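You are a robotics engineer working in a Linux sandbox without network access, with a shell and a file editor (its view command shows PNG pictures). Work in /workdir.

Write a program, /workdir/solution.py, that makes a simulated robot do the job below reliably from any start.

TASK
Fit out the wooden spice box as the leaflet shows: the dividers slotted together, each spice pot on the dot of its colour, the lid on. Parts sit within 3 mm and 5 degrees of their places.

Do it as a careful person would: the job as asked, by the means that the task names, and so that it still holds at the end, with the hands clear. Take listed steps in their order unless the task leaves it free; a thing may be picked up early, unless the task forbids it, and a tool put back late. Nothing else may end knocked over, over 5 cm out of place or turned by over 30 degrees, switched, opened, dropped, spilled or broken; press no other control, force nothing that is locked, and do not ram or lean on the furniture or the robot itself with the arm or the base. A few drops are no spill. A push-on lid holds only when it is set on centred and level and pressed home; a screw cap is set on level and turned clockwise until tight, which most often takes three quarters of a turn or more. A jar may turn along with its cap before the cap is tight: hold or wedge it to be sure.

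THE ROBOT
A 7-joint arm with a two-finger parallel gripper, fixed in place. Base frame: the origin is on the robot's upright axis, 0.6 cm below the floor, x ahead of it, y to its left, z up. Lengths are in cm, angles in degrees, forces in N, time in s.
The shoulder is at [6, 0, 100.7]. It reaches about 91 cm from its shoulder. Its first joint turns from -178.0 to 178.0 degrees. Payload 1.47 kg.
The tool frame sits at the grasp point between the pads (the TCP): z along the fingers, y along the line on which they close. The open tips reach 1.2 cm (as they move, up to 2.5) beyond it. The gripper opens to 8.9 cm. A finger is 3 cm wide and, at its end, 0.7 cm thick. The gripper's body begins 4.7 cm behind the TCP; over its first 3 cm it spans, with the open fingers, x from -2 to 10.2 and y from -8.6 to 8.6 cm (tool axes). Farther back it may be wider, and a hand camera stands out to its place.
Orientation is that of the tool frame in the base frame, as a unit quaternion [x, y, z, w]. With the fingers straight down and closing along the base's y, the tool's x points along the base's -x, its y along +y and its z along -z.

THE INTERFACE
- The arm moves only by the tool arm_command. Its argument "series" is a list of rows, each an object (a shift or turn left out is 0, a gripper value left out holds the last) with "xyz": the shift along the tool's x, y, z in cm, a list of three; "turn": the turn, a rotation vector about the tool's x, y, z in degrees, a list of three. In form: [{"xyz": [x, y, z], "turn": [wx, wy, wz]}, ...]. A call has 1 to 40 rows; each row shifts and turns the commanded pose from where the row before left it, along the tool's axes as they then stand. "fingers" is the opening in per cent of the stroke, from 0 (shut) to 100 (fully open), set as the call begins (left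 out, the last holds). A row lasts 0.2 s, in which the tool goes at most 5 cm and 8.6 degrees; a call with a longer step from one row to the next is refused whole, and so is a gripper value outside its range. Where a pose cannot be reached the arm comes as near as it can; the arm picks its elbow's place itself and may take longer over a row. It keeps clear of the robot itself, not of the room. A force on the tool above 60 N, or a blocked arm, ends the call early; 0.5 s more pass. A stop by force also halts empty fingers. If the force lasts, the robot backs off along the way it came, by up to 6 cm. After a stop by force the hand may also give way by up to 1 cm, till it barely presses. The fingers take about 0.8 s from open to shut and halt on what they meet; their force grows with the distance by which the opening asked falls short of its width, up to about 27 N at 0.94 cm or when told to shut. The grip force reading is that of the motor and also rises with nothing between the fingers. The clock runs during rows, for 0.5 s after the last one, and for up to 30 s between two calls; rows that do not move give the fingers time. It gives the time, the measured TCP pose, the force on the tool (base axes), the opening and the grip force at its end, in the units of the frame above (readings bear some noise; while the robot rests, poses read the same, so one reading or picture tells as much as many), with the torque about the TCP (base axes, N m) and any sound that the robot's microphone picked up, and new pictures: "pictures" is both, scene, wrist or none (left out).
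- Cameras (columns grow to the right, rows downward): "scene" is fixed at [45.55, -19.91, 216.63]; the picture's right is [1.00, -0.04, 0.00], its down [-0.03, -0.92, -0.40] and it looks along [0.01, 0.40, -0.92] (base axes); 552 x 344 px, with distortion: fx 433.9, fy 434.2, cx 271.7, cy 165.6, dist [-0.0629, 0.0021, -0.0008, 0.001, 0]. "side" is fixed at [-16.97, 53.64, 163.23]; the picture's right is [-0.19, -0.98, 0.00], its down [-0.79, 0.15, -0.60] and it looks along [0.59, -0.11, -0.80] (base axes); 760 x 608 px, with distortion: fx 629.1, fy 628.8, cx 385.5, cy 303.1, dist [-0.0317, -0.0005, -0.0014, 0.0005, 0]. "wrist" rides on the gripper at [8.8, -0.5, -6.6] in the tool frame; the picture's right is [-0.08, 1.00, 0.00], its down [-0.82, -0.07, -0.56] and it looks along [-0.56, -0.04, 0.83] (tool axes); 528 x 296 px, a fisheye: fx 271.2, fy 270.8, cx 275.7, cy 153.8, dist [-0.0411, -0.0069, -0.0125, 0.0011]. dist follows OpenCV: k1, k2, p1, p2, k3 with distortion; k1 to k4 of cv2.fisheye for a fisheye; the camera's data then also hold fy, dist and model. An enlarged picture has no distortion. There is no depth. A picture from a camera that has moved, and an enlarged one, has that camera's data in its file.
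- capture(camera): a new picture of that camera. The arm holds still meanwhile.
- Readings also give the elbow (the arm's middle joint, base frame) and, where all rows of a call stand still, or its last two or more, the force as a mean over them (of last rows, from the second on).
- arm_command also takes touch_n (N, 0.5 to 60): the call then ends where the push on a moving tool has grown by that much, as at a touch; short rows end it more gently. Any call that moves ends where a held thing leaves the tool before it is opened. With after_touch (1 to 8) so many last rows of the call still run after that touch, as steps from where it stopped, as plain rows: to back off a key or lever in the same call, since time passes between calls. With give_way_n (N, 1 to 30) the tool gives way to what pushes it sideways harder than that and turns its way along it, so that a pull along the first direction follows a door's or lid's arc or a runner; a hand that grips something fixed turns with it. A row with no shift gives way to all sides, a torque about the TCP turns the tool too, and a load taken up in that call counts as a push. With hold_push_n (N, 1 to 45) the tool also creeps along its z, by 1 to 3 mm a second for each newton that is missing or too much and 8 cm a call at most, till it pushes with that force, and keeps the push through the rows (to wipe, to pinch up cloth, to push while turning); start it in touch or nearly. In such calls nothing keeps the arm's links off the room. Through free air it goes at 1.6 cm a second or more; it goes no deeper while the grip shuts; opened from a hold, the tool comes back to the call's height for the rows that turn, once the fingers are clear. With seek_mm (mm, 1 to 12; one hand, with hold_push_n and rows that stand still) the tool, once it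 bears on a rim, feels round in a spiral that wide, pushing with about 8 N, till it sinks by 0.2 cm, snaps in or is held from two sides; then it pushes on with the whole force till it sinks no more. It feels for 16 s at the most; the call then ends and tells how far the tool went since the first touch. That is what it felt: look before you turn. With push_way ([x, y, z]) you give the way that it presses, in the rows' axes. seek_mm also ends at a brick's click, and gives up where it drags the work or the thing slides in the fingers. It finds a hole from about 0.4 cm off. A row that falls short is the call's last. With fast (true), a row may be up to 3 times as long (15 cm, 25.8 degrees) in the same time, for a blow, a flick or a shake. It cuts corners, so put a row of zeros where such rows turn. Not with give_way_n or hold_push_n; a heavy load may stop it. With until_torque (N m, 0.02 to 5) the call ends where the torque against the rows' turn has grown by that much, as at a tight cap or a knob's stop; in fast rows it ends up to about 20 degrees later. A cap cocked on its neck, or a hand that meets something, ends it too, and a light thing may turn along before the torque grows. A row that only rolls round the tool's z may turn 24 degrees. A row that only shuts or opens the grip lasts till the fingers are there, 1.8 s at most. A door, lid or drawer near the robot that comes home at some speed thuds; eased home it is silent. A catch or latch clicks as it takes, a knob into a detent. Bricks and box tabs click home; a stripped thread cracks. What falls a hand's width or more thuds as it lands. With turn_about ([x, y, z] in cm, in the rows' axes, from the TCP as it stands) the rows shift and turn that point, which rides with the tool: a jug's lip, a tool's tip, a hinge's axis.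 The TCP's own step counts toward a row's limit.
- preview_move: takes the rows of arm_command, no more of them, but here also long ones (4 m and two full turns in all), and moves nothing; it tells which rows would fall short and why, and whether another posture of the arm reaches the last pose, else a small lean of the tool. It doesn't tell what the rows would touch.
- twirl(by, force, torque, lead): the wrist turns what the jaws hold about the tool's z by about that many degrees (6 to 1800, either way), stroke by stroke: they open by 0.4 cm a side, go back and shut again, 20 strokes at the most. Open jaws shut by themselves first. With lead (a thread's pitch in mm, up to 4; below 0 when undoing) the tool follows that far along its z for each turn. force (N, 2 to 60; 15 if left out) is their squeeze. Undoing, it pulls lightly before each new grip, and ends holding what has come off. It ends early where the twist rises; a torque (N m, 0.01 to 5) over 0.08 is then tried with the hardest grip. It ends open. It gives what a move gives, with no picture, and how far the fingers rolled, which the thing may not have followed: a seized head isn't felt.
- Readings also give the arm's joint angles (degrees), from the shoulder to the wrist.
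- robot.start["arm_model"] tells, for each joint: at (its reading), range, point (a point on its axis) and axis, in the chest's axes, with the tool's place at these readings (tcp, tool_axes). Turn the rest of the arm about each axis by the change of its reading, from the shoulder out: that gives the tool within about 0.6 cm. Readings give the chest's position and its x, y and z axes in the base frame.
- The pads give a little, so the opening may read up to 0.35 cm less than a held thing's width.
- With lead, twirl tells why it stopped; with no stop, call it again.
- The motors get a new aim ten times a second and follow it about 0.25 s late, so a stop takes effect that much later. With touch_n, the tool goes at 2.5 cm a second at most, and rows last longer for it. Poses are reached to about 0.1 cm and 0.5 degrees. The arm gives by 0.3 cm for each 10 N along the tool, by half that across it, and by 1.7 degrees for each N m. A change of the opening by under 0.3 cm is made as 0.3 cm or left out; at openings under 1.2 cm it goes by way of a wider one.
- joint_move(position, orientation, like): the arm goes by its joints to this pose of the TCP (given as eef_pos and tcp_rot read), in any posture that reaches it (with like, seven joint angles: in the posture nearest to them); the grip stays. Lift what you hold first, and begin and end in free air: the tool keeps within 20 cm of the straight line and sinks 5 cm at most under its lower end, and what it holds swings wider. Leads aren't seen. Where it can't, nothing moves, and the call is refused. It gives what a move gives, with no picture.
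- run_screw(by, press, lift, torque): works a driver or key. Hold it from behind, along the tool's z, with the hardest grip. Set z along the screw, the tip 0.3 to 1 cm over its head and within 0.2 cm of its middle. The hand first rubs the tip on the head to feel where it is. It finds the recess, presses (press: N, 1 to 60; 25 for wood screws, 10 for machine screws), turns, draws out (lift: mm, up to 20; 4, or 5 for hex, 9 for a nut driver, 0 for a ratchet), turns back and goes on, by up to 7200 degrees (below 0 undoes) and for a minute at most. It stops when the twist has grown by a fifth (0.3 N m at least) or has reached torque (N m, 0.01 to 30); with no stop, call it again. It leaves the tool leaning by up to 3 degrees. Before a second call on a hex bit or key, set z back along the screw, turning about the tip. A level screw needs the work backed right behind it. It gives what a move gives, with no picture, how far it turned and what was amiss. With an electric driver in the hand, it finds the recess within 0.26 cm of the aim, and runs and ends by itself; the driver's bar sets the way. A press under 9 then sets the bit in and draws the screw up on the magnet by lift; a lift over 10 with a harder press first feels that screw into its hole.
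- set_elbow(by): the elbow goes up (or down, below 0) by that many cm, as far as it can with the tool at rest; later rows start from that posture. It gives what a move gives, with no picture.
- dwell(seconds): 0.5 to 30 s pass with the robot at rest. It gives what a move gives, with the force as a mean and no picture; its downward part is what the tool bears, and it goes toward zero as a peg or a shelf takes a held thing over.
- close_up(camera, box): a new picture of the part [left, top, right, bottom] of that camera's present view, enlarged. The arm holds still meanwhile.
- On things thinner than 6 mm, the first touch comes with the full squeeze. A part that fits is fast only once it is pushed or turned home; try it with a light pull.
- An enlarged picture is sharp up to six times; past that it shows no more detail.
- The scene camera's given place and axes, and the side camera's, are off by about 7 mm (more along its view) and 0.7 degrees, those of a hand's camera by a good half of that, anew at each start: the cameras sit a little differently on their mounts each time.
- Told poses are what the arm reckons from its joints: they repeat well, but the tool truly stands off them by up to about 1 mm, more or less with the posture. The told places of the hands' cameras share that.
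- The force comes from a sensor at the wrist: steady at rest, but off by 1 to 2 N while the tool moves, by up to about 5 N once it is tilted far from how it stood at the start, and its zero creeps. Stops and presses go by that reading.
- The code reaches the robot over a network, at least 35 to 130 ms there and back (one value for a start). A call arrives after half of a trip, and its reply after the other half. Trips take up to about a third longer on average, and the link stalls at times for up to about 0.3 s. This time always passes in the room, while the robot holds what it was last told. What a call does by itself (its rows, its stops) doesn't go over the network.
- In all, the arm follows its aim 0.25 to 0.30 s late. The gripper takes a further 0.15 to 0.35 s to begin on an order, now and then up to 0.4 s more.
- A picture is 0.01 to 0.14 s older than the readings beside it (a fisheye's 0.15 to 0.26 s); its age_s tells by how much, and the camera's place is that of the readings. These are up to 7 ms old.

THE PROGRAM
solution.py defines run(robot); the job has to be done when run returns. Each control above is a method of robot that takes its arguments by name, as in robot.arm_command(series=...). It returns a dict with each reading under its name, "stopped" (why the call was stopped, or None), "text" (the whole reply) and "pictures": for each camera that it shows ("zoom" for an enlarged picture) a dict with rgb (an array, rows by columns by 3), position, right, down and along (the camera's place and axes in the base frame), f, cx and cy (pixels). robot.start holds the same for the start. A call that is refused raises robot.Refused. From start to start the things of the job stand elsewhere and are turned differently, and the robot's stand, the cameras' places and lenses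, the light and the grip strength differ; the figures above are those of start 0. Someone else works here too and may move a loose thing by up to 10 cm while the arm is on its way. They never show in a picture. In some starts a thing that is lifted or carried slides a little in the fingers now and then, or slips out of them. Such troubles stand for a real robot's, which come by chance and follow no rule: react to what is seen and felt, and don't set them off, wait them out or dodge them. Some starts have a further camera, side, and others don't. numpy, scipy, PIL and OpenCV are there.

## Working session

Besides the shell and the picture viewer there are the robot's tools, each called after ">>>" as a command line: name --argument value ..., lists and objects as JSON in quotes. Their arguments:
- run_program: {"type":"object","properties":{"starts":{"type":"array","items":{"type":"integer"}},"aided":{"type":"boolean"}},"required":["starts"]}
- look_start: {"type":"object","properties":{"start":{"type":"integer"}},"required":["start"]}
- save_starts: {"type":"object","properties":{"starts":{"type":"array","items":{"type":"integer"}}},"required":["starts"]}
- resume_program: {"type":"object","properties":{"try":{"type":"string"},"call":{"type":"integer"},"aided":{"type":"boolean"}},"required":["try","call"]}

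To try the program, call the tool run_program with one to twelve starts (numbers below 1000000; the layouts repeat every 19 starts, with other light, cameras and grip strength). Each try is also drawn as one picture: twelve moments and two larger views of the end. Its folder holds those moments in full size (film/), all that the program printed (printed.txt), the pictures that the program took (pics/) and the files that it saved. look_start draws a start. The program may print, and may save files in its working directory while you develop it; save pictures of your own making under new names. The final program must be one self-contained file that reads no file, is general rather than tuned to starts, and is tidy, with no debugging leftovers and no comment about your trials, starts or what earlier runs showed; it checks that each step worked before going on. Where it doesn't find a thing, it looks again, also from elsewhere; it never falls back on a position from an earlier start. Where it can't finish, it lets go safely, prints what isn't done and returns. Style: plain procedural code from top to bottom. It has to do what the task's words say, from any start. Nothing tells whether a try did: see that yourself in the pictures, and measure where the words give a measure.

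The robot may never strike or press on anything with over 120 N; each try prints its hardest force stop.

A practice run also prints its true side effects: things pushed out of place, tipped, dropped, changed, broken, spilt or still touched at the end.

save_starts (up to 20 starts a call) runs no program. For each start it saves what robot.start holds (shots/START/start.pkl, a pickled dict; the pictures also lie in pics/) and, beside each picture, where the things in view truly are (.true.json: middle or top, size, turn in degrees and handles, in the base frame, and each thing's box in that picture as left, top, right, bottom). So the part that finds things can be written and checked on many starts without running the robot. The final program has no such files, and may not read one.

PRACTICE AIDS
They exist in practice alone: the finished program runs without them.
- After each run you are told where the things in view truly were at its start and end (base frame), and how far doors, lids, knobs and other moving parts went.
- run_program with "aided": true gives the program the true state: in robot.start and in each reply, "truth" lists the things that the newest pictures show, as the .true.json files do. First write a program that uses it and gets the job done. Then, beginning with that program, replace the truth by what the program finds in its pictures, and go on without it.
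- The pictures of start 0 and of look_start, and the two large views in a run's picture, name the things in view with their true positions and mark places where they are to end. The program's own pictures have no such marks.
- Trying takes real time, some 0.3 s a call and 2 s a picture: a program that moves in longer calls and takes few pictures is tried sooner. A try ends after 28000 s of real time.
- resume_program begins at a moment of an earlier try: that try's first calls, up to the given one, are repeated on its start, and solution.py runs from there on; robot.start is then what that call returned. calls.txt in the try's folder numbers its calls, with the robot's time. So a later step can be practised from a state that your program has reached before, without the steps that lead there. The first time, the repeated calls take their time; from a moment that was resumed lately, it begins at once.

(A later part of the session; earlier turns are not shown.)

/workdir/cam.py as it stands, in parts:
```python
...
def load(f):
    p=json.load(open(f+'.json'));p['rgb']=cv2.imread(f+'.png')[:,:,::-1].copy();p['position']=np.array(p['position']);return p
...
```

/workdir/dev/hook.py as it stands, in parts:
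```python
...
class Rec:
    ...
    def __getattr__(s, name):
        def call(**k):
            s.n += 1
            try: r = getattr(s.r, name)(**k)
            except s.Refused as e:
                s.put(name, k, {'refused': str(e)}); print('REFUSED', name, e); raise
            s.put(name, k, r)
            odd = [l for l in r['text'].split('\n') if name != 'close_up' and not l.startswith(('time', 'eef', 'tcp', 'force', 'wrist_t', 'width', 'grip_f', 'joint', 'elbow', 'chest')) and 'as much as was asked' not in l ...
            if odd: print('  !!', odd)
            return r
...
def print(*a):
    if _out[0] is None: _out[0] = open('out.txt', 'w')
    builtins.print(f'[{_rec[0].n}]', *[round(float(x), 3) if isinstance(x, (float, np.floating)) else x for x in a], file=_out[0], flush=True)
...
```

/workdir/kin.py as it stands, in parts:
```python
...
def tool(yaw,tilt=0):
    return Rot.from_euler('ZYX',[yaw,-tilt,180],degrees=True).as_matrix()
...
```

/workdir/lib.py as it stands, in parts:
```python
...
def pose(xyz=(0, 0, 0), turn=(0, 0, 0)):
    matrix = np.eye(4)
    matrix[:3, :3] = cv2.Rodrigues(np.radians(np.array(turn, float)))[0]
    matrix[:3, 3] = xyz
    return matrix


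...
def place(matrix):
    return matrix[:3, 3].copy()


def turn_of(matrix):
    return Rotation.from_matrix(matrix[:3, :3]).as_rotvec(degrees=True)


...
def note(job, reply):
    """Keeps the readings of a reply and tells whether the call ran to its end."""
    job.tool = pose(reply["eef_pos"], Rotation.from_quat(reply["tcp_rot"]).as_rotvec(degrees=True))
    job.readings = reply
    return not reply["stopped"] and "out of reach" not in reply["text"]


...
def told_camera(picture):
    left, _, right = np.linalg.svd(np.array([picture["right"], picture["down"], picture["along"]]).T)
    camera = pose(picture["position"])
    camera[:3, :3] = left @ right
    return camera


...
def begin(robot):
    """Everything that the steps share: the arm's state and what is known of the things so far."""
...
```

>>> run_program --starts '[2,4,5,7,9,10,12,14]' --aided true

```text
start 2: the program ran to its end; ended at 56 s after 33 calls; force stops 0; side effects: none; picture: runs/006_start2/film.png
truly, at the start (base frame, cm): wooden spice box middle [56.6, 19.5, 77.0], turned -42.0 degrees; pale divider middle [69.4, -11.8, 77.1], turned 139.0 degrees; dark divider middle [67.2, -14.4, 77.1], turned 139.0 degrees; pale divider middle [71.6, -9.3, 77.1], turned 139.0 degrees; dark divider middle [73.9, -6.7, 77.1], turned 139.0 degrees; yellow spice pot middle [19.7, 32.6, 77.6], turned 48.0 degrees; red spice pot middle [34.9, 43.1, 77.6], turned 65.0 degrees; green spice pot middle [33.0, 24.5, 77.6], turned 148.0 degrees; black spice pot middle [27.0, 30.8, 77.6], turned -42.0 degrees; white spice pot middle [42.3, 37.6, 77.6], turned 106.0 degrees; brown spice pot middle [35.7, 30.7, 77.6], turned -3.0 degrees; pink spice pot middle [32.0, 35.5, 77.6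], turned 156.0 degrees; orange spice pot middle [28.1, 44.2, 77.6], turned 90.0 degrees; purple spice pot middle [23.4, 37.6, 77.6], turned 62.0 degrees; spice box lid middle [86.0, 8.9, 78.2], turned -27.0 degrees; white parts tray middle [30.5, 35.7, 75.7], turned -33.0 degrees
truly, at the end (base frame, cm): wooden spice box middle [56.6, 19.5, 77.0], turned -42.0 degrees; pale divider middle [69.4, -11.8, 77.1], turned 139.0 degrees; dark divider middle [67.2, -14.4, 77.1], turned 139.0 degrees; pale divider middle [71.6, -9.3, 77.1], turned 139.0 degrees; dark divider middle [73.9, -6.7, 77.1], turned 139.0 degrees; yellow spice pot middle [19.7, 32.6, 77.6], turned 48.0 degrees; red spice pot middle [34.9, 43.1, 77.6], turned 65.0 degrees; green spice pot middle [33.0, 24.5, 77.6], turned 148.0 degrees; black spice pot middle [27.0, 30.8, 77.6], turned -42.0 degrees; white spice pot middle [42.3, 37.6, 77.6], turned 106.0 degrees; brown spice pot middle [35.7, 30.7, 77.6], turned -3.0 degrees; pink spice pot middle [32.0, 35.5, 77.6], turned 156.0 degrees; orange spice pot middle [28.1, 44.2, 77.6], turned 90.0 degrees; purple spice pot middle [23.4, 37.6, 77.6], turned 62.0 degrees; spice box lid middle [86.0, 8.9, 78.2], turned -27.0 degrees; white parts tray middle [30.5, 35.7, 75.7], turned -33.0 degrees

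start 4: the program ran to its end; ended at 54 s after 33 calls; force stops 0; side effects: none; picture: runs/006_start4/film.png
truly, at the start (base frame, cm): wooden spice box middle [57.2, 19.9, 75.5], turned -46.0 degrees; pale divider middle [71.5, -8.1, 75.6], turned 143.0 degrees; dark divider middle [69.4, -10.8, 75.6], turned 143.0 degrees; pale divider middle [73.6, -5.4, 75.6], turned 143.0 degrees; dark divider middle [67.4, -13.5, 75.6], turned 143.0 degrees; yellow spice pot middle [22.2, 44.2, 76.1], turned -37.0 degrees; red spice pot middle [25.6, 30.0, 76.1], turned -96.0 degrees; green spice pot middle [17.5, 37.1, 76.1], turned 18.0 degrees; black spice pot middle [41.7, 39.2, 76.1], turned 26.0 degrees; white spice pot middle [31.3, 36.4, 76.1], turned -126.0 degrees; brown spice pot middle [36.7, 32.5, 76.1], turned -109.0 degrees; pink spice pot middle [35.5, 42.8, 76.1], turned -180.0 degrees; orange spice pot middle [31.8, 28.5, 76.1], turned -96.0 degrees; purple spice pot middle [30.9, 48.9, 76.1], turned 42.0 degrees; spice box lid middle [82.2, 9.3, 76.8], turned -40.0 degrees; white parts tray middle [30.3, 38.0, 74.2], turned -33.0 degrees
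truly, at the end (base frame, cm): wooden spice box middle [57.2, 19.9, 75.5], turned -46.0 degrees; pale divider middle [71.5, -8.1, 75.6], turned 143.0 degrees; dark divider middle [69.4, -10.8, 75.6], turned 143.0 degrees; pale divider middle [73.6, -5.4, 75.6], turned 143.0 degrees; dark divider middle [67.4, -13.5, 75.6], turned 143.0 degrees; yellow spice pot middle [22.2, 44.2, 76.1], turned -37.0 degrees; red spice pot middle [25.6, 30.0, 76.1], turned -96.0 degrees; green spice pot middle [17.5, 37.1, 76.1], turned 18.0 degrees; black spice pot middle [41.7, 39.2, 76.1], turned 26.0 degrees; white spice pot middle [31.3, 36.4, 76.1], turned -126.0 degrees; brown spice pot middle [36.7, 32.5, 76.1], turned -109.0 degrees; pink spice pot middle [35.5, 42.8, 76.1], turned -180.0 degrees; orange spice pot middle [31.8, 28.5, 76.1], turned -96.0 degrees; purple spice pot middle [30.9, 48.9, 76.1], turned 42.0 degrees; spice box lid middle [82.2, 9.3, 76.8], turned -40.0 degrees; white parts tray middle [30.3, 38.0, 74.2], turned -33.0 degrees

start 5: the program ran to its end; ended at 55 s after 32 calls; force stops 0; side effects: none; picture: runs/006_start5/film.png
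truly, at the start (base frame, cm): wooden spice box middle [54.5, 26.2, 76.2], turned -49.0 degrees; pale divider middle [57.4, -4.8, 76.3], turned 129.0 degrees; dark divider middle [60.1, -2.7, 76.3], turned 129.0 degrees; pale divider middle [65.3, 1.6, 76.3], turned -51.0 degrees; dark divider middle [62.7, -0.5, 76.3], turned -51.0 degrees; yellow spice pot middle [44.1, 45.5, 76.9], turned 13.0 degrees; red spice pot middle [30.7, 52.6, 76.9], turned -67.0 degrees; green spice pot middle [30.4, 35.8, 76.9], turned 8.0 degrees; black spice pot middle [25.0, 50.2, 76.9], turned -48.0 degrees; white spice pot middle [26.8, 43.0, 76.9], turned -36.0 degrees; brown spice pot middle [41.4, 51.7, 76.9], turned 159.0 degrees; pink spice pot middle [35.8, 48.7, 76.9], turned 119.0 degrees; orange spice pot middle [38.3, 39.7, 76.9], turned 143.0 degrees; purple spice pot middle [35.7, 57.5, 76.9], turned 83.0 degrees; spice box lid middle [81.7, 10.3, 77.5], turned -49.0 degrees; white parts tray middle [34.6, 48.0, 74.9], turned -54.0 degrees
truly, at the end (base frame, cm): wooden spice box middle [54.5, 26.2, 76.2], turned -49.0 degrees; pale divider middle [57.4, -4.8, 76.3], turned 129.0 degrees; dark divider middle [60.1, -2.7, 76.3], turned 129.0 degrees; pale divider middle [65.3, 1.6, 76.3], turned -51.0 degrees; dark divider middle [62.7, -0.5, 76.3], turned -51.0 degrees; yellow spice pot middle [44.1, 45.5, 76.9], turned 13.0 degrees; red spice pot middle [30.7, 52.6, 76.9], turned -67.0 degrees; green spice pot middle [30.4, 35.8, 76.9], turned 8.0 degrees; black spice pot middle [25.0, 50.2, 76.9], turned -48.0 degrees; white spice pot middle [26.8, 43.0, 76.9], turned -36.0 degrees; brown spice pot middle [41.4, 51.7, 76.9], turned 159.0 degrees; pink spice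 pot middle [35.8, 48.7, 76.9], turned 119.0 degrees; orange spice pot middle [38.3, 39.7, 76.9], turned 143.0 degrees; purple spice pot middle [35.7, 57.5, 76.9], turned 83.0 degrees; spice box lid middle [81.7, 10.3, 77.5], turned -49.0 degrees; divider rest middle [61.4, -1.6, 75.0], turned -51.0 degrees

start 7: the program ran to its end; ended at 54 s after 32 calls; force stops 0; side effects: none; picture: runs/006_start7/film.png
truly, at the start (base frame, cm): wooden spice box middle [64.7, 24.5, 76.6], turned -51.0 degrees; pale divider middle [68.0, -6.0, 76.7], turned 121.0 degrees; dark divider middle [73.9, -2.6, 76.7], turned -59.0 degrees; pale divider middle [71.0, -4.3, 76.7], turned -59.0 degrees; dark divider middle [76.8, -0.8, 76.7], turned 121.0 degrees; yellow spice pot middle [32.5, 45.3, 77.3], turned -76.0 degrees; red spice pot middle [45.4, 56.7, 77.3], turned 145.0 degrees; green spice pot middle [39.1, 41.4, 77.3], turned 30.0 degrees; black spice pot middle [38.6, 54.8, 77.3], turned -164.0 degrees; white spice pot middle [45.4, 46.4, 77.3], turned 90.0 degrees; brown spice pot middle [55.2, 44.6, 77.3], turned 176.0 degrees; pink spice pot middle [50.5, 52.9, 77.3], turned 19.0 degrees; orange spice pot middle [48.3, 39.1, 77.3], turned -118.0 degrees; purple spice pot middle [43.6, 34.1, 77.3], turned -98.0 degrees; spice box lid middle [92.5, 9.1, 77.9], turned -69.0 degrees; white parts tray middle [44.3, 46.8, 75.3], turned -50.0 degrees
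truly, at the end (base frame, cm): wooden spice box middle [64.7, 24.5, 76.6], turned -51.0 degrees; pale divider middle [68.0, -6.0, 76.7], turned 121.0 degrees; dark divider middle [73.9, -2.6, 76.7], turned -59.0 degrees; pale divider middle [71.0, -4.3, 76.7], turned -59.0 degrees; dark divider middle [76.8, -0.8, 76.7], turned 121.0 degrees; yellow spice pot middle [32.5, 45.3, 77.3], turned -76.0 degrees; red spice pot middle [45.4, 56.7, 77.3], turned 145.0 degrees; green spice pot middle [39.1, 41.4, 77.3], turned 30.0 degrees; black spice pot middle [38.6, 54.8, 77.3], turned -164.0 degrees; white spice pot middle [45.4, 46.4, 77.3], turned 90.0 degrees; brown spice pot middle [55.2, 44.6, 77.3], turned 176.0 degrees; pink spice pot middle [50.5, 52.9, 77.3], turned 19.0 degrees; orange spice pot middle [48.3, 39.1, 77.3], turned -118.0 degrees; purple spice pot middle [43.6, 34.1, 77.3], turned -98.0 degrees; spice box lid middle [92.5, 9.1, 77.9], turned -69.0 degrees; divider rest middle [72.4, -3.4, 75.4], turned -59.0 degrees

start 9: the program ran to its end; ended at 55 s after 34 calls; force stops 0; side effects: none; picture: runs/006_start9/film.png
truly, at the start (base frame, cm): wooden spice box middle [47.5, -31.9, 76.8], turned -94.0 degrees; pale divider middle [32.7, -58.5, 76.9], turned 81.0 degrees; dark divider middle [29.3, -58.0, 76.9], turned 81.0 degrees; pale divider middle [39.4, -59.6, 76.9], turned -99.0 degrees; dark divider middle [36.1, -59.0, 76.9], turned -99.0 degrees; yellow spice pot middle [39.6, 8.5, 77.4], turned -86.0 degrees; red spice pot middle [36.4, 3.4, 77.4], turned -92.0 degrees; green spice pot middle [44.9, 2.0, 77.4], turned -97.0 degrees; black spice pot middle [36.9, -3.0, 77.4], turned -34.0 degrees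; white spice pot middle [48.6, 7.7, 77.4], turned -58.0 degrees; brown spice pot middle [51.2, -8.0, 77.4], turned 78.0 degrees; pink spice pot middle [45.0, -5.1, 77.4], turned -133.0 degrees; orange spice pot middle [51.5, 1.5, 77.4], turned -133.0 degrees; purple spice pot middle [56.2, 7.7, 77.4], turned 26.0 degrees; spice box lid middle [56.0, -59.1, 78.0], turned -92.0 degrees; white parts tray middle [45.9, 1.1, 75.4], turned -99.0 degrees
truly, at the end (base frame, cm): wooden spice box middle [47.5, -31.9, 76.8], turned -94.0 degrees; pale divider middle [32.7, -58.5, 76.9], turned 81.0 degrees; dark divider middle [29.3, -58.0, 76.9], turned 81.0 degrees; pale divider middle [39.4, -59.6, 76.9], turned -99.0 degrees; dark divider middle [36.1, -59.0, 76.9], turned -99.0 degrees; yellow spice pot middle [39.6, 8.5, 77.4], turned -86.0 degrees; red spice pot middle [36.4, 3.4, 77.4], turned -92.0 degrees; green spice pot middle [44.9, 2.0, 77.4], turned -97.0 degrees; black spice pot middle [36.9, -3.0, 77.4], turned -34.0 degrees; white spice pot middle [48.6, 7.7, 77.4], turned -58.0 degrees; brown spice pot middle [51.2, -8.0, 77.4], turned 78.0 degrees; pink spice pot middle [45.0, -5.1, 77.4], turned -133.0 degrees; orange spice pot middle [51.5, 1.5, 77.4], turned -133.0 degrees; purple spice pot middle [56.2, 7.7, 77.4], turned 26.0 degrees; spice box lid middle [56.0, -59.1, 78.0], turned -92.0 degrees; divider rest middle [34.4, -58.8, 75.6], turned -99.0 degrees

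start 10: the program ran to its end; ended at 54 s after 32 calls; force stops 0; side effects: none; picture: runs/006_start10/film.png
truly, at the start (base frame, cm): wooden spice box middle [60.9, 29.0, 75.8], turned -48.0 degrees; pale divider middle [72.5, 4.1, 75.9], turned 122.0 degrees; dark divider middle [66.7, 0.4, 75.9], turned 122.0 degrees; pale divider middle [69.6, 2.3, 75.9], turned 122.0 degrees; dark divider middle [63.9, -1.4, 75.9], turned 122.0 degrees; yellow spice pot middle [51.2, 52.2, 76.4], turned -101.0 degrees; red spice pot middle [28.9, 52.8, 76.4], turned 132.0 degrees; green spice pot middle [33.7, 45.4, 76.4], turned -152.0 degrees; black spice pot middle [36.3, 57.1, 76.4], turned -103.0 degrees; white spice pot middle [41.0, 63.8, 76.4], turned 131.0 degrees; brown spice pot middle [45.6, 47.5, 76.4], turned 160.0 degrees; pink spice pot middle [40.8, 41.8, 76.4], turned -97.0 degrees; orange spice pot middle [40.0, 50.4, 76.4], turned 95.0 degrees; purple spice pot middle [45.5, 57.5, 76.4], turned 155.0 degrees; spice box lid middle [85.7, 12.2, 77.1], turned -54.0 degrees; white parts tray middle [40.7, 52.1, 74.4], turned -52.0 degrees
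truly, at the end (base frame, cm): wooden spice box middle [60.9, 29.0, 75.8], turned -48.0 degrees; pale divider middle [72.5, 4.1, 75.9], turned 122.0 degrees; dark divider middle [66.7, 0.4, 75.9], turned 122.0 degrees; pale divider middle [69.6, 2.3, 75.9], turned 122.0 degrees; dark divider middle [63.9, -1.4, 75.9], turned 122.0 degrees; yellow spice pot middle [51.2, 52.2, 76.4], turned -101.0 degrees; red spice pot middle [28.9, 52.8, 76.4], turned 132.0 degrees; green spice pot middle [33.7, 45.4, 76.4], turned -152.0 degrees; black spice pot middle [36.3, 57.1, 76.4], turned -103.0 degrees; white spice pot middle [41.0, 63.8, 76.4], turned 131.0 degrees; brown spice pot middle [45.6, 47.5, 76.4], turned 160.0 degrees; pink spice pot middle [40.8, 41.8, 76.4], turned -97.0 degrees; orange spice pot middle [40.0, 50.4, 76.4], turned 95.0 degrees; purple spice pot middle [45.5, 57.5, 76.4], turned 155.0 degrees; spice box lid middle [85.7, 12.2, 77.1], turned -54.0 degrees; divider rest middle [68.2, 1.3, 74.6], turned -58.0 degrees

start 12: the program ran to its end; ended at 57 s after 34 calls; force stops 0; side effects: none; picture: runs/006_start12/film.png
truly, at the start (base frame, cm): wooden spice box middle [48.0, -14.4, 75.4], turned -89.0 degrees; pale divider middle [31.5, -41.1, 75.5], turned 92.0 degrees; dark divider middle [34.9, -41.0, 75.5], turned 92.0 degrees; pale divider middle [38.3, -40.9, 75.5], turned 92.0 degrees; dark divider middle [41.7, -40.7, 75.5], turned 92.0 degrees; yellow spice pot middle [53.0, 16.6, 76.1], turned -115.0 degrees; red spice pot middle [36.6, 8.0, 76.1], turned 97.0 degrees; green spice pot middle [38.2, 22.6, 76.1], turned 55.0 degrees; black spice pot middle [39.2, 14.0, 76.1], turned 83.0 degrees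; white spice pot middle [44.6, 23.8, 76.1], turned 153.0 degrees; brown spice pot middle [54.6, 8.1, 76.1], turned 150.0 degrees; pink spice pot middle [45.6, 16.5, 76.1], turned -10.0 degrees; orange spice pot middle [55.7, 23.3, 76.1], turned 7.0 degrees; purple spice pot middle [44.3, 6.3, 76.1], turned -34.0 degrees; spice box lid middle [57.1, -43.5, 76.7], turned -92.0 degrees; white parts tray middle [46.6, 14.8, 74.1], turned -92.0 degrees
truly, at the end (base frame, cm): wooden spice box middle [48.0, -14.4, 75.4], turned -89.0 degrees; pale divider middle [31.5, -41.1, 75.5], turned 92.0 degrees; dark divider middle [34.9, -41.0, 75.5], turned 92.0 degrees; pale divider middle [38.3, -40.9, 75.5], turned 92.0 degrees; dark divider middle [41.7, -40.7, 75.5], turned 92.0 degrees; yellow spice pot middle [53.0, 16.6, 76.1], turned -115.0 degrees; red spice pot middle [36.6, 8.0, 76.1], turned 97.0 degrees; green spice pot middle [38.2, 22.6, 76.1], turned 55.0 degrees; black spice pot middle [39.2, 14.0, 76.1], turned 83.0 degrees; white spice pot middle [44.6, 23.8, 76.1], turned 153.0 degrees; brown spice pot middle [54.6, 8.1, 76.1], turned 150.0 degrees; pink spice pot middle [45.6, 16.5, 76.1], turned -10.0 degrees; orange spice pot middle [55.7, 23.3, 76.1], turned 7.0 degrees; purple spice pot middle [44.3, 6.3, 76.1], turned -34.0 degrees; spice box lid middle [57.1, -43.5, 76.7], turned -92.0 degrees; white parts tray middle [46.6, 14.8, 74.1], turned -92.0 degrees

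start 14: the program ran to its end; ended at 59 s after 35 calls; force stops 0; side effects: none; picture: runs/006_start14/film.png
truly, at the start (base frame, cm): wooden spice box middle [47.1, -20.8, 76.0], turned -86.0 degrees; pale divider middle [30.2, -49.0, 76.1], turned 101.0 degrees; dark divider middle [36.9, -47.7, 76.1], turned -79.0 degrees; pale divider middle [33.6, -48.4, 76.1], turned -79.0 degrees; dark divider middle [40.2, -47.0, 76.1], turned 101.0 degrees; yellow spice pot middle [46.6, 19.5, 76.6], turned 18.0 degrees; red spice pot middle [52.6, 4.4, 76.6], turned 61.0 degrees; green spice pot middle [44.1, 10.4, 76.6], turned -132.0 degrees; black spice pot middle [44.9, 1.6, 76.6], turned 35.0 degrees; white spice pot middle [52.1, 12.9, 76.6], turned -171.0 degrees; brown spice pot middle [52.8, 21.5, 76.6], turned -136.0 degrees; pink spice pot middle [35.4, 11.9, 76.6], turned -31.0 degrees; orange spice pot middle [35.5, 1.0, 76.6], turned -85.0 degrees; purple spice pot middle [36.0, 18.8, 76.6], turned -20.0 degrees; spice box lid middle [56.9, -47.9, 77.2], turned -88.0 degrees; divider rest middle [35.2, -48.0, 74.8], turned -79.0 degrees
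truly, at the end (base frame, cm): wooden spice box middle [47.1, -20.8, 76.0], turned -86.0 degrees; pale divider middle [30.2, -49.0, 76.1], turned 101.0 degrees; dark divider middle [36.9, -47.7, 76.1], turned -79.0 degrees; pale divider middle [33.6, -48.4, 76.1], turned -79.0 degrees; dark divider middle [40.2, -47.0, 76.1], turned 101.0 degrees; yellow spice pot middle [46.6, 19.5, 76.6], turned 18.0 degrees; red spice pot middle [52.6, 4.4, 76.6], turned 61.0 degrees; green spice pot middle [44.1, 10.4, 76.6], turned -132.0 degrees; black spice pot middle [44.9, 1.6, 76.6], turned 35.0 degrees; white spice pot middle [52.1, 12.9, 76.6], turned -171.0 degrees; brown spice pot middle [52.8, 21.5, 76.6], turned -136.0 degrees; pink spice pot middle [35.4, 11.9, 76.6], turned -31.0 degrees; orange spice pot middle [35.5, 1.0, 76.6], turned -85.0 degrees; purple spice pot middle [36.0, 18.8, 76.6], turned -20.0 degrees; spice box lid middle [56.9, -47.9, 77.2], turned -88.0 degrees; divider rest middle [35.2, -48.0, 74.8], turned -79.0 degrees
```

```bash
cd /workdir
cat runs/006_start2/out.txt runs/006_start12/out.txt; grep -hE 'cal|!!|REF' runs/006_start*/out.txt | cut -c1-160; python3 - <<'E'
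from lib import *
import pickle
rows=[]
for n in ('rest','lid','tray'):
    rows.append(np.hstack([cv2.resize(np.uint8(pickle.load(open(f'runs/006_start{s}/{n}.pkl','rb'))[0].rgb[:,:,::-1]),(240,240),interpolation=cv2.INTER_AREA) for s in (2,4,5,7,9,10,12,14)]))
cv2.imwrite('pics/a.png',np.vstack(rows))
E
```

```text
[3]   !! ['mean force: [0.69, 0.04, -0.31]']
[5]   !! ['mean force: [0.62, -0.2, -0.24]']
[7]   !! ['mean force: [0.03, -0.14, 0.25]']
[9]   !! ['mean force: [0.12, -1.18, -0.2]']
[11]   !! ['mean force: [0.0, 0.07, 0.28]']
[12]   !! ['mean force: [-0.09, 0.0, 0.09]']
[15]   !! ['mean force: [0.35, 0.36, 0.07]']
[17]   !! ['mean force: [-0.04, -0.16, 0.05]']
[18] cal [-0.19  0.26 -0.05 -0.    0.19 -0.08  0.12 -0.19  0.2   0.18] 0.128 [56.57 19.48 75.79] -42.207
[18] True
[19]   !! ['mean force: [0.54, -0.41, -0.55]']
[20] rest True [27.2, 20.3, -41.2, 93.3, 17.0, 57.1, -10.4]
[22]   !! ['mean force: [0.82, -0.61, -0.68]']
[23] lid True [5.2, 36.0, 0.1, 62.1, 0.4, 57.8, -0.5]
[24]   !! ['mean force: [0.49, 0.03, -0.37]']
[25] tray True [27.9, -20.7, 23.8, 129.4, 11.2, 55.2, -8.7]
[26]   !! ['mean force: [0.71, -0.21, -0.43]']
[28]   !! ['mean force: [0.58, -0.19, -0.38]']
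[29] [-0.09  0.01 -0.04] [ 0.13 -0.36 -0.1 ]
[30]   !! ['mean force: [0.56, -0.19, -0.49]']
[31] [-0.   -0.    0.04] [ 0.27  0.1  -0.18]
[32]   !! ['mean force: [0.68, -0.23, -0.36]']
[33] [-0.02 -0.   -0.03] [ 0.09  0.26 -0.05]
[3]   !! ['mean force: [0.06, -0.24, 0.64]']
[5]   !! ['mean force: [0.1, -0.16, 0.22]']
[7]   !! ['mean force: [0.4, -0.2, 0.15]']
[9]   !! ['mean force: [0.16, 0.26, -0.05]']
[11]   !! ['mean force: [0.03, 0.02, 0.22]']
[12]   !! ['mean force: [0.17, -0.01, 0.45]']
[15]   !! ['mean force: [-0.04, -0.34, 0.71]']
[19]   !! ['mean force: [0.04, 0.09, 0.35]']
[20] cal [ 0.12  0.03  0.58 -0.07  0.46  0.17  0.48  0.13 -0.47  0.1 ] 0.135 [ 48.07 -14.4   74.31] -89.383
[20] True
[21]   !! ['mean force: [0.25, -0.15, 0.25]']
[22] rest True [-33.6, -5.3, -19.8, 119.1, -2.6, 50.9, 2.5]
[23]   !! ['mean force: [0.34, -0.18, 0.13]']
[24] lid True [-32.6, 29.3, -9.8, 68.1, 5.3, 68.6, -2.0]
[25]   !! ['mean force: [0.11, -0.05, 0.7]']
[26] tray True [0.0, -27.3, 19.1, 134.8, 11.6, 56.6, -9.0]
[27]   !! ['mean force: [0.0, -0.19, 0.24]']
[29]   !! ['mean force: [0.13, -0.07, 0.48]']
[30] [-0.04 -0.01  0.05] [-0.08  0.18 -0.06]
[31]   !! ['mean force: [0.14, -0.09, 0.3]']
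[32] [0.   0.02 0.02] [ 0.24 -0.01 -0.19]
[33]   !! ['mean force: [0.18, -0.04, 0.52]']
[34] [-0.    0.01  0.02] [-0.26 -0.11  0.03]
[3]   !! ['mean force: [0.13, 0.2, 0.07]']
[5]   !! ['mean force: [0.23, 0.27, -0.17]']
[7]   !! ['mean force: [0.12, 0.39, 0.05]']
[9]   !! ['mean force: [0.14, 0.09, -0.19]']
[11]   !! ['mean force: [0.3, 0.16, -0.05]']
[12]   !! ['mean force: [0.02, 0.26, -0.16]']
[15]   !! ['mean force: [0.29, 0.16, -0.23]']
[17]   !! ['mean force: [0.18, 0.08, -0.07]']
[18] cal [ 0.33  0.31 -0.12 -0.05  0.14 -0.18  0.34  0.24  0.32  0.2 ] 0.128 [60.84 28.97 74.72] -47.753
[19]   !! ['mean force: [0.15, 0.22, -0.18]']
[21]   !! ['mean force: [-0.11, 0.42, -0.11]']
[23]   !! ['mean force: [0.27, 0.29, -0.01]']
[25]   !! ['mean force: [0.27, 0.25, -0.38]']
[27]   !! ['mean force: [0.13, 0.56, -0.46]']
[29]   !! ['mean force: [0.17, 0.34, -0.16]']
[31]   !! ['mean force: [-0.08, 0.35, -0.08]']
[3]   !! ['mean force: [0.06, -0.24, 0.64]']
[5]   !! ['mean force: [0.1, -0.16, 0.22]']
[7]   !! ['mean force: [0.4, -0.2, 0.15]']
[9]   !! ['mean force: [0.16, 0.26, -0.05]']
[11]   !! ['mean force: [0.03, 0.02, 0.22]']
[12]   !! ['mean force: [0.17, -0.01, 0.45]']
[15]   !! ['mean force: [-0.04, -0.34, 0.71]']
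[19]   !! ['mean force: [0.04, 0.09, 0.35]']
[20] cal [ 0.12  0.03  0.58 -0.07  0.46  0.17  0.48  0.13 -0.47  0.1 ] 0.135 [ 48.07 -14.4   74.31] -89.383
[21]   !! ['mean force: [0.25, -0.15, 0.25]']
[23]   !! ['mean force: [0.34, -0.18, 0.13]']
[25]   !! ['mean force: [0.11, -0.05, 0.7]']
[27]   !! ['mean force: [0.0, -0.19, 0.24]']
[29]   !! ['mean force: [0.13, -0.07, 0.48]']
[31]   !! ['mean force: [0.14, -0.09, 0.3]']
[33]   !! ['mean force: [0.18, -0.04, 0.52]']
[2] REFUSED joint_move it found no way there; nothing moved
[4]   !! ['mean force: [0.31, 0.09, 0.99]']
[6]   !! ['mean force: [0.16, 0.3, -0.02]']
[8]   !! ['mean force: [-0.04, 0.16, -0.02]']
[10]   !! ['mean force: [-0.46, 0.41, -0.73]']
[12]   !! ['mean force: [0.0, 0.39, 0.02]']
[13]   !! ['mean force: [-0.05, 0.26, 0.25]']
[16]   !! ['mean force: [0.32, 0.29, 0.6]']
[20]   !! ['mean force: [0.03, 0.2, -0.17]']
[21] cal [-0.   -0.29  0.16  0.07  0.44 -0.08 -0.01  0.3  -0.28  0.31] 0.111 [ 47.15 -20.8   74.76] -85.662
[22]   !! ['mean force: [-0.35, 0.4, -0.01]']
[24]   !! ['mean force: [-0.24, 0.39, -0.13]']
[26]   !! ['mean force: [-0.17, 0.08, 0.51]']
[28]   !! ['mean force: [-0.33, 0.42, 0.07]']
[30]   !! ['mean force: [-0.11, 0.11, -0.13]']
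[32]   !! ['mean force: [-0.43, 0.19, 0.17]']
[34]   !! ['mean force: [-0.29, -0.07, 0.25]']
[3]   !! ['mean force: [0.69, 0.04, -0.31]']
[5]   !! ['mean force: [0.62, -0.2, -0.24]']
[7]   !! ['mean force: [0.03, -0.14, 0.25]']
[9]   !! ['mean force: [0.12, -1.18, -0.2]']
[11]   !! ['mean force: [0.0, 0.07, 0.28]']
[12]   !! ['mean force: [-0.09, 0.0, 0.09]']
[15]   !! ['mean force: [0.35, 0.36, 0.07]']
[17]   !! ['mean force: [-0.04, -0.16, 0.05]']
[18] cal [-0.19  0.26 -0.05 -0.    0.19 -0.08  0.12 -0.19  0.2   0.18] 0.128 [56.57 19.48 75.79] -42.207
[19]   !! ['mean force: [0.54, -0.41, -0.55]']
[22]   !! ['mean force: [0.82, -0.61, -0.68]']
[24]   !! ['mean force: [0.49, 0.03, -0.37]']
[26]   !! ['mean force: [0.71, -0.21, -0.43]']
[28]   !! ['mean force: [0.58, -0.19, -0.38]']
[30]   !! ['mean force: [0.56, -0.19, -0.49]']
[32]   !! ['mean force: [0.68, -0.23, -0.36]']
[3]   !! ['mean force: [0.93, 0.3, -0.15]']
[5]   !! ['mean force: [0.11, 0.37, -0.1]']
[7]   !! ['mean force: [0.21, 0.2, 0.18]']
[9]   !! ['mean force: [-0.03, 1.1, -1.18]']
[11]   !! ['mean force: [0.42, -0.04, 0.08]']
[12]   !! ['mean force: [0.55, 0.18, 0.2]']
[15]   !! ['mean force: [1.14, 0.11, 0.36]']
[17]   !! ['mean force: [0.23, 0.2, -0.16]']
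[18] cal [ 0.13  0.05 -0.34 -0.04  0.18  0.02  0.    0.24  0.3   0.06] 0.151 [57.2  19.87 74.38] -46.686
[19]   !! ['mean force: [0.22, 0.45, -0.31]']
[22]   !! ['mean force: [0.34, 0.72, -0.33]']
[24]   !! ['mean force: [0.52, 0.44, 0.14]']
[26]   !! ['mean force: [0.46, 0.3, 0.04]']
[28]   !! ['mean force: [0.69, 0.07, -0.07]']
[30]   !! ['mean force: [0.15, 0.65, -0.18]']
[32]   !! ['mean force: [0.47, 0.17, -0.05]']
[3]   !! ['mean force: [-0.32, 1.37, -1.16]']
[5]   !! ['mean force: [-0.53, 0.26, -0.1]']
[7]   !! ['mean force: [-0.27, -0.01, 0.24]']
[9]   !! ['mean force: [-0.98, -1.15, -0.41]']
[11]   !! ['mean force: [-0.34, -0.1, 0.13]']
[12]   !! ['mean force: [-0.5, -0.17, 0.13]']
[15]   !! ['mean force: [-0.24, 1.13, -0.69]']
[17]   !! ['mean force: [-0.5, -0.16, 0.03]']
[18] cal [ 0.24  0.33  0.15 -0.13 -0.25  0.19  0.44 -0.04  0.06 -0.25] 0.115 [54.56 26.19 75.  ] -49.074
[19]   !! ['mean force: [-0.53, 0.12, -0.07]']
[21]   !! ['mean force: [-0.54, -0.11, -0.5]']
[23]   !! ['mean force: [-0.6, 0.3, -0.2]']
[25]   !! ['mean force: [-0.47, 0.29, -0.32]']
[27]   !! ['mean force: [-0.4, 0.35, -0.52]']
[29]   !! ['mean force: [-0.69, 0.18, -0.29]']
[31]   !! ['mean force: [-0.44, 0.05, 0.01]']
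[3]   !! ['mean force: [-0.07, 0.02, 0.46]']
[5]   !! ['mean force: [-0.06, 0.06, 0.11]']
[7]   !! ['mean force: [-0.02, -0.05, 0.1]']
[9]   !! ['mean force: [-0.02, -0.18, 0.29]']
[11]   !! ['mean force: [-0.1, 0.04, 0.17]']
[12]   !! ['mean force: [-0.08, 0.07, 0.04]']
[15]   !! ['mean force: [-0.13, -0.05, -0.01]']
[17]   !! ['mean force: [-0.05, -0.09, -0.05]']
[18] cal [ 0.21 -0.11  0.04 -0.05 -0.04 -0.28  0.01  0.16 -0.08  0.22] 0.131 [64.68 24.47 75.45] -50.325
[19]   !! ['mean force: [-0.01, 0.06, 0.14]']
[21]   !! ['mean force: [-0.12, -0.02, 0.23]']
[23]   !! ['mean force: [0.16, -0.09, 0.12]']
[25]   !! ['mean force: [-0.13, -0.18, 0.03]']
[27]   !! ['mean force: [0.06, -0.16, 0.27]']
[29]   !! ['mean force: [-0.05, -0.1, 0.21]']
[31]   !! ['mean force: [-0.16, -0.02, 0.49]']
[3]   !! ['mean force: [-0.41, 0.03, -0.03]']
[5]   !! ['mean force: [-0.2, 0.23, -0.17]']
[7]   !! ['mean force: [-0.34, -0.09, -0.04]']
[9]   !! ['mean force: [-0.35, 0.36, -0.24]']
[11]   !! ['mean force: [-0.01, -0.18, -0.06]']
[12]   !! ['mean force: [-0.15, -0.17, -0.41]']
[15]   !! ['mean force: [-0.41, 0.03, 0.08]']
[19]   !! ['mean force: [-0.06, 0.02, 0.04]']
[20] cal [-0.14 -0.7   0.48 -0.07  0.18  0.01 -0.23  0.12 -0.8   0.08] 0.126 [ 47.46 -31.93  75.6 ] -94.524
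[21]   !! ['mean force: [-0.21, 0.06, -0.38]']
[23]   !! ['mean force: [-0.27, -0.06, -0.39]']
[25]   !! ['mean force: [-0.12, -0.12, -0.34]']
[27]   !! ['mean force: [0.02, -0.16, -0.35]']
[29]   !! ['mean force: [-0.13, -0.03, -0.25]']
[31]   !! ['mean force: [0.02, 0.08, -0.3]']
[33]   !! ['mean force: [-0.34, -0.25, -0.2]']
```

View /workdir/pics/a.png

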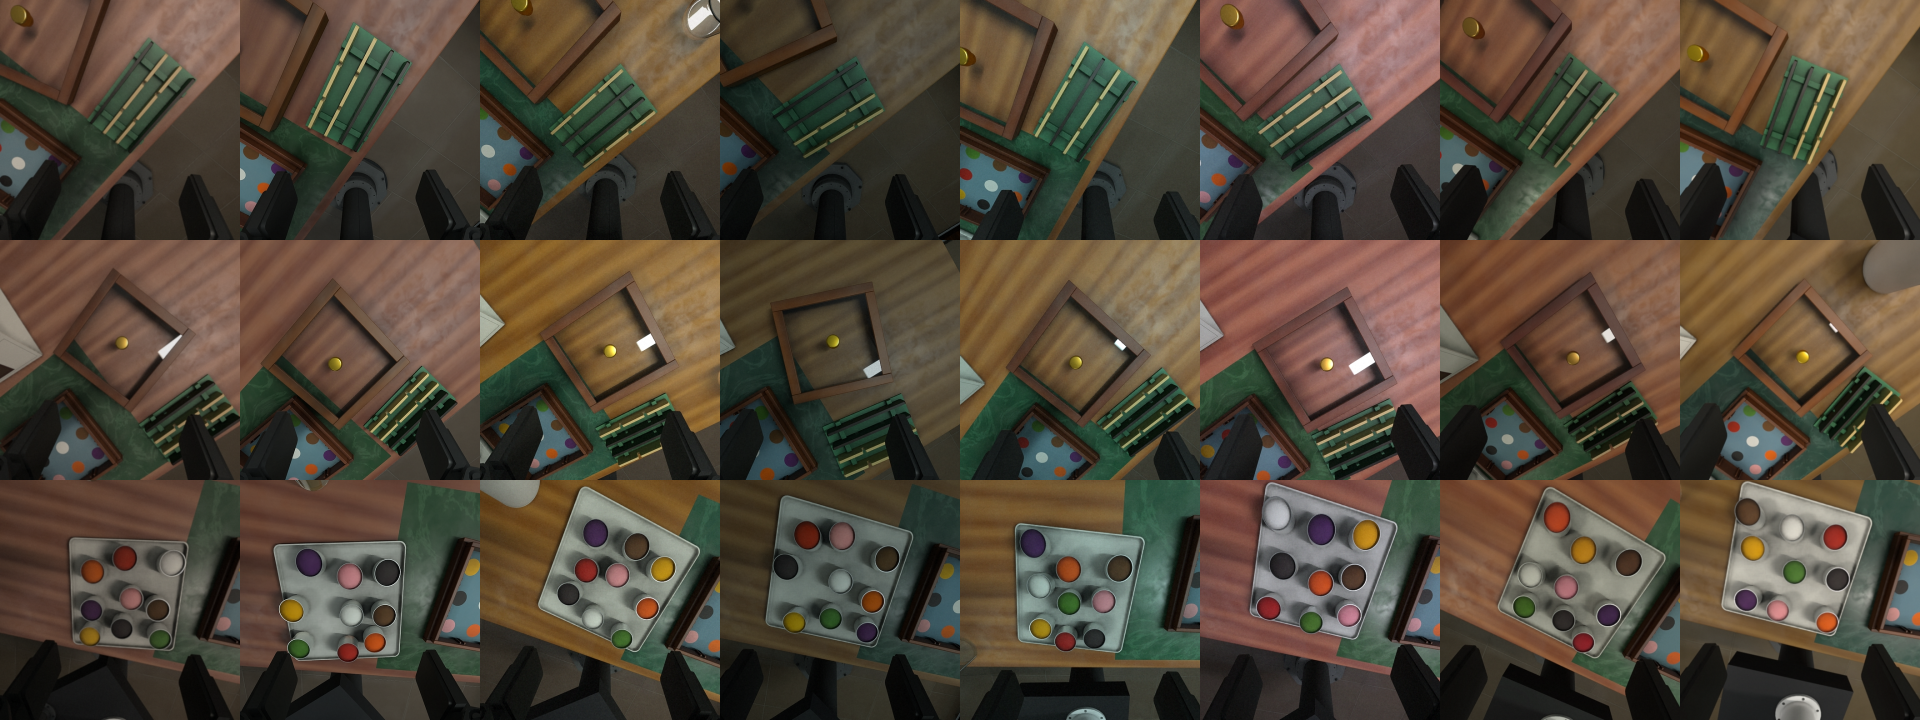

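```bash
cd /workdir; sed -i "s/('time', 'eef',/('mean force', 'time', 'eef',/" dev/hook.py; cat > logs.py <<'E'
import pickle
def read(d):
    f=open(d+'/log.pkl','rb');L=[]
    while True:
        try: L.append(pickle.load(f))
        except EOFError: return L
E
python3 - <<'E'
from lib import *
from logs import read
np.set_printoptions(precision=2,suppress=True,linewidth=200)
for s in (2,5,12):
    L=read(f'runs/006_start{s}');job=begin(SimpleNamespace(start=L[0][2]));cmd=job.tool.copy();prev=cmd;pc=cmd
    for i,(n,k,r) in enumerate(L):
        if n=='joint_move': cmd=pose(k['position'],Rotation.from_quat(k['orientation']).as_rotvec(degrees=True))
        if n=='arm_command':
            for row in k['series']: cmd=cmd@pose(row.get('xyz',(0,0,0)),row.get('turn',(0,0,0)))
            q=r['joint angles']
        if n=='close_up' and k['camera']=='wrist':
            T=told_camera(r['pictures']['zoom'])@inv(job.mount)
            if i>len(L)-10: print(s,i,place(T)-place(cmd),turn_of(T@inv(cmd)),'dcmd',turn_of(cmd@inv(pc)),'dmeas',turn_of(T@inv(prev)),q)
            prev=T;pc=cmd
E
```

```text
2 25 [-0.04 -0.01 -0.  ] [-0.06  0.17  0.1 ] dcmd [-4.91  8.07 49.1 ] dmeas [-4.98  8.23 49.17] [27.9, -20.7, 23.8, 129.4, 11.2, 55.2, -8.7]
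2 27 [ 0.03 -0.    0.  ] [-0.2  -0.14 -0.15] dcmd [  0.18  -0.19 -33.85] dmeas [  0.03  -0.57 -34.09] [9.9, -1.3, 11.2, 120.5, 0.0, 45.6, 0.3]
2 29 [-0.06 -0.05  0.01] [-0.23  0.23 -0.02] dcmd [ 0.12  0.14 -0.12] dmeas [0.09 0.51 0.01] [9.9, -1.2, 11.2, 120.2, 0.3, 46.2, 0.1]
2 31 [-0.05 -0.04 -0.03] [0.01 0.21 0.23] dcmd [-0.23  0.03 -0.21] dmeas [0.01 0.01 0.03] [9.9, -1.0, 11.2, 120.1, 0.3, 46.1, 0.0]
2 33 [-0.07 -0.05 -0.  ] [ 0.18 -0.01  0.3 ] dcmd [-0.18  0.23 -0.05] dmeas [-0.02  0.01  0.03] [9.8, -1.1, 11.1, 120.2, 0.4, 46.1, -0.1]
5 24 [-0.02 -0.03  0.  ] [-0.22 -0.12 -0.16] dcmd [-1.47  2.44 52.59] dmeas [-1.58  2.72 52.66] [58.5, -3.4, 2.3, 114.9, 0.2, 53.6, 0.3]
5 26 [ 0.03 -0.12 -0.01] [ 0.13 -0.02 -0.02] dcmd [ -0.1    0.07 -32.16] dmeas [  0.28   0.14 -32.02] [40.7, 1.4, -12.2, 118.5, 1.1, 45.1, -0.6]
5 28 [-0.06 -0.08  0.05] [-0.12 -0.26  0.06] dcmd [-0.29 -0.16 -0.14] dmeas [-0.54 -0.4  -0.06] [40.8, 1.2, -12.0, 118.8, -0.1, 44.9, 0.4]
5 30 [-0.02 -0.07  0.02] [-0.03 -0.27  0.27] dcmd [-0.12  0.09  0.18] dmeas [-0.04  0.08  0.39] [40.7, 1.5, -12.0, 118.6, 0.1, 44.9, -0.1]
5 32 [-0.02 -0.11  0.  ] [ 0.03 -0.06 -0.04] dcmd [-0.24 -0.16  0.13] dmeas [-0.17  0.05 -0.19] [40.7, 1.5, -11.9, 118.6, -0.1, 45.1, 0.3]
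12 26 [ 0.03 -0.   -0.03] [-0.01 -0.37  0.24] dcmd [ 0.15 -0.3  61.69] dmeas [-0.13 -0.56 62.01] [0.0, -27.3, 19.1, 134.8, 11.6, 56.6, -9.0]
12 28 [0.1  0.02 0.01] [-0.06 -0.2  -0.05] dcmd [ -0.13   0.27 -41.11] dmeas [  0.04   0.4  -41.4 ] [-21.7, -18.4, 3.2, 137.2, 1.2, 46.7, 0.0]
12 30 [ 0.08  0.04 -0.05] [-0.2  -0.34 -0.02] dcmd [ 0.14  0.16 -0.02] dmeas [-0.01  0.02  0.02] [-21.7, -18.4, 3.2, 137.3, 1.1, 46.5, 0.0]
12 32 [ 0.08  0.02 -0.07] [-0.03 -0.39  0.22] dcmd [-0.16  0.11 -0.1 ] dmeas [0.01 0.05 0.14] [-21.7, -18.4, 3.0, 137.1, 1.2, 46.8, -0.3]
12 34 [ 0.08  0.01 -0.09] [-0.23 -0.21  0.13] dcmd [ 0.18 -0.15 -0.05] dmeas [-0.01  0.03 -0.14] [-21.7, -18.4, 3.0, 137.0, 1.1, 46.9, -0.2]
```

```bash
cd /workdir; python3 - <<'E'
from lib import *
from logs import read
import pickle
np.set_printoptions(precision=2,suppress=True,linewidth=220)
def conc(v,p): return np.abs(np.exp(2j*np.pi*np.array(v)/p).mean(0))
for s in (2,4,5,7,9,10,12,14):
    L=read(f'runs/006_start{s}');job=begin(SimpleNamespace(start=L[0][2]));T0=job.tool.copy();cmd=T0;P=[];Ts=[];E=[];J=[]
    for i,(n,k,r) in enumerate(L):
        if 'refused' in r: continue
        if n=='joint_move':
            cmd=pose(k['position'],Rotation.from_quat(k['orientation']).as_rotvec(degrees=True));note(job,r);J.append(np.r_[place(job.tool)-place(cmd),turn_of(job.tool@inv(cmd))])
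        if n=='arm_command':
            for row in k['series']: cmd=cmd@pose(row.get('xyz',(0,0,0)),row.get('turn',(0,0,0)))
            p=r['eef_pos']
        if n=='close_up' and k['camera']=='wrist':
            T=told_camera(r['pictures']['zoom'])@inv(job.mount);Ts.append(T);P.append(p)
            if len(J)==1: E.append(np.r_[place(T)-place(cmd),turn_of(T@inv(cmd))])
    print(s,len(J),'grid',conc(P,.1),conc([turn_of(T@inv(T0)) for T in Ts[:10]],.5),conc([Rotation.from_matrix(T[:3,:3]).as_euler('ZYX',degrees=True) for T in Ts[:10]],.5),'jm',J[0],'mean',np.mean(E,0),'sd',np.std(E,0))
L=pickle.load(open('runs/005_start0/log.pkl','rb'))
for n,r,_ in L[17:42:2]: print(n,r['eef_pos'],r['joint angles'],r['elbow'])
E
```

```text
2 2 grid [0.3  0.22 0.12] [0.39 0.66 0.52] [0.46 0.23 0.15] jm [ 0.02 -0.04  0.04  0.07  0.22 -0.08] mean [-0.    0.01 -0.01 -0.02  0.    0.06] sd [0.03 0.02 0.02 0.1  0.13 0.12]
4 2 grid [0.3  0.37 0.25] [0.26 0.2  0.4 ] [0.11 0.24 0.67] jm [ 0.    0.03 -0.04 -0.05  0.12  0.04] mean [-0.03 -0.02  0.03  0.   -0.09  0.05] sd [0.03 0.02 0.02 0.09 0.09 0.11]
5 1 grid [0.17 0.15 0.33] [0.14 0.48 0.29] [0.16 0.21 0.25] jm [ 0.02  0.01  0.   -0.08  0.03  0.01] mean [-0.02 -0.06  0.01 -0.04 -0.17  0.02] sd [0.03 0.04 0.02 0.11 0.1  0.15]
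7 1 grid [0.29 0.27 0.34] [0.33 0.11 0.17] [0.12 0.22 0.17] jm [-0.04 -0.01  0.    0.16 -0.06  0.15] mean [ 0.04  0.03  0.01  0.05 -0.12  0.12] sd [0.03 0.03 0.02 0.09 0.12 0.13]
9 2 grid [0.22 0.24 0.31] [0.24 0.13 0.22] [0.39 0.17 0.27] jm [ 0.    0.01  0.01 -0.19  0.15 -0.1 ] mean [-0.02 -0.02  0.01 -0.05  0.11  0.02] sd [0.03 0.03 0.02 0.12 0.09 0.06]
10 1 grid [0.21 0.7  0.34] [0.45 0.41 0.21] [0.38 0.49 0.54] jm [-0.04 -0.01 -0.04  0.03  0.18  0.12] mean [-0.01  0.02 -0.06  0.04  0.07  0.1 ] sd [0.03 0.03 0.05 0.16 0.12 0.12]
12 2 grid [0.24 0.17 0.4 ] [0.35 0.42 0.22] [0.37 0.17 0.17] jm [-0.04  0.01 -0.03 -0.04 -0.08 -0.01] mean [ 0.01 -0.01 -0.04 -0.17 -0.19  0.09] sd [0.01 0.03 0.04 0.18 0.09 0.09]
14 2 grid [0.19 0.19 0.3 ] [0.26 0.36 0.11] [0.57 0.29 0.45] jm [-0.01  0.   -0.03 -0.09 -0.08  0.29] mean [-0.01  0.03  0.   -0.05  0.01  0.18] sd [0.03 0.05 0.01 0.09 0.08 0.11]
y [60.5, 6.87, 90.02] [10.4, 18.6, -3.5, 104.4, 1.2, 56.9, 58.4] [20.1, 2.31, 126.8]
x [60.57, 6.81, 90.01] [10.3, 18.8, -3.5, 104.1, 1.2, 57.0, 58.4] [20.18, 2.3, 126.8]
x [60.57, 6.82, 90.02] [10.3, 18.8, -3.5, 104.1, 1.2, 57.0, 58.4] [20.18, 2.3, 126.8]
x [60.7, 6.82, 90.03] [10.3, 19.0, -3.5, 103.9, 1.2, 57.1, 58.4] [20.29, 2.31, 126.7]
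x [60.7, 6.82, 90.03] [10.3, 19.0, -3.5, 103.9, 1.2, 57.1, 58.4] [20.29, 2.31, 126.7]
x [60.6, 6.83, 90.02] [10.3, 18.8, -3.5, 104.1, 1.2, 57.0, 58.4] [20.2, 2.29, 126.79]
x [60.48, 6.85, 90.01] [10.4, 18.6, -3.5, 104.4, 1.2, 56.9, 58.4] [20.11, 2.31, 126.8]
s [60.48, 6.85, 90.01] [10.4, 18.6, -3.5, 104.4, 1.2, 56.9, 58.4] [20.11, 2.31, 126.8]
s [60.48, 6.94, 90.04] [10.4, 18.6, -3.5, 104.3, 1.2, 57.0, 58.5] [20.11, 2.31, 126.8]
s [60.52, 7.05, 90.04] [10.5, 18.7, -3.5, 104.3, 1.2, 57.0, 58.6] [20.21, 2.29, 126.8]
s [60.51, 6.9, 90.01] [10.4, 18.6, -3.5, 104.3, 1.2, 57.0, 58.5] [20.07, 2.31, 126.8]
s [60.48, 6.82, 90.03] [10.4, 18.6, -3.5, 104.4, 1.2, 57.0, 58.4] [20.07, 2.31, 126.8]
s [60.48, 6.83, 90.03] [10.4, 18.6, -3.5, 104.4, 1.2, 57.0, 58.4] [20.07, 2.31, 126.8]
```

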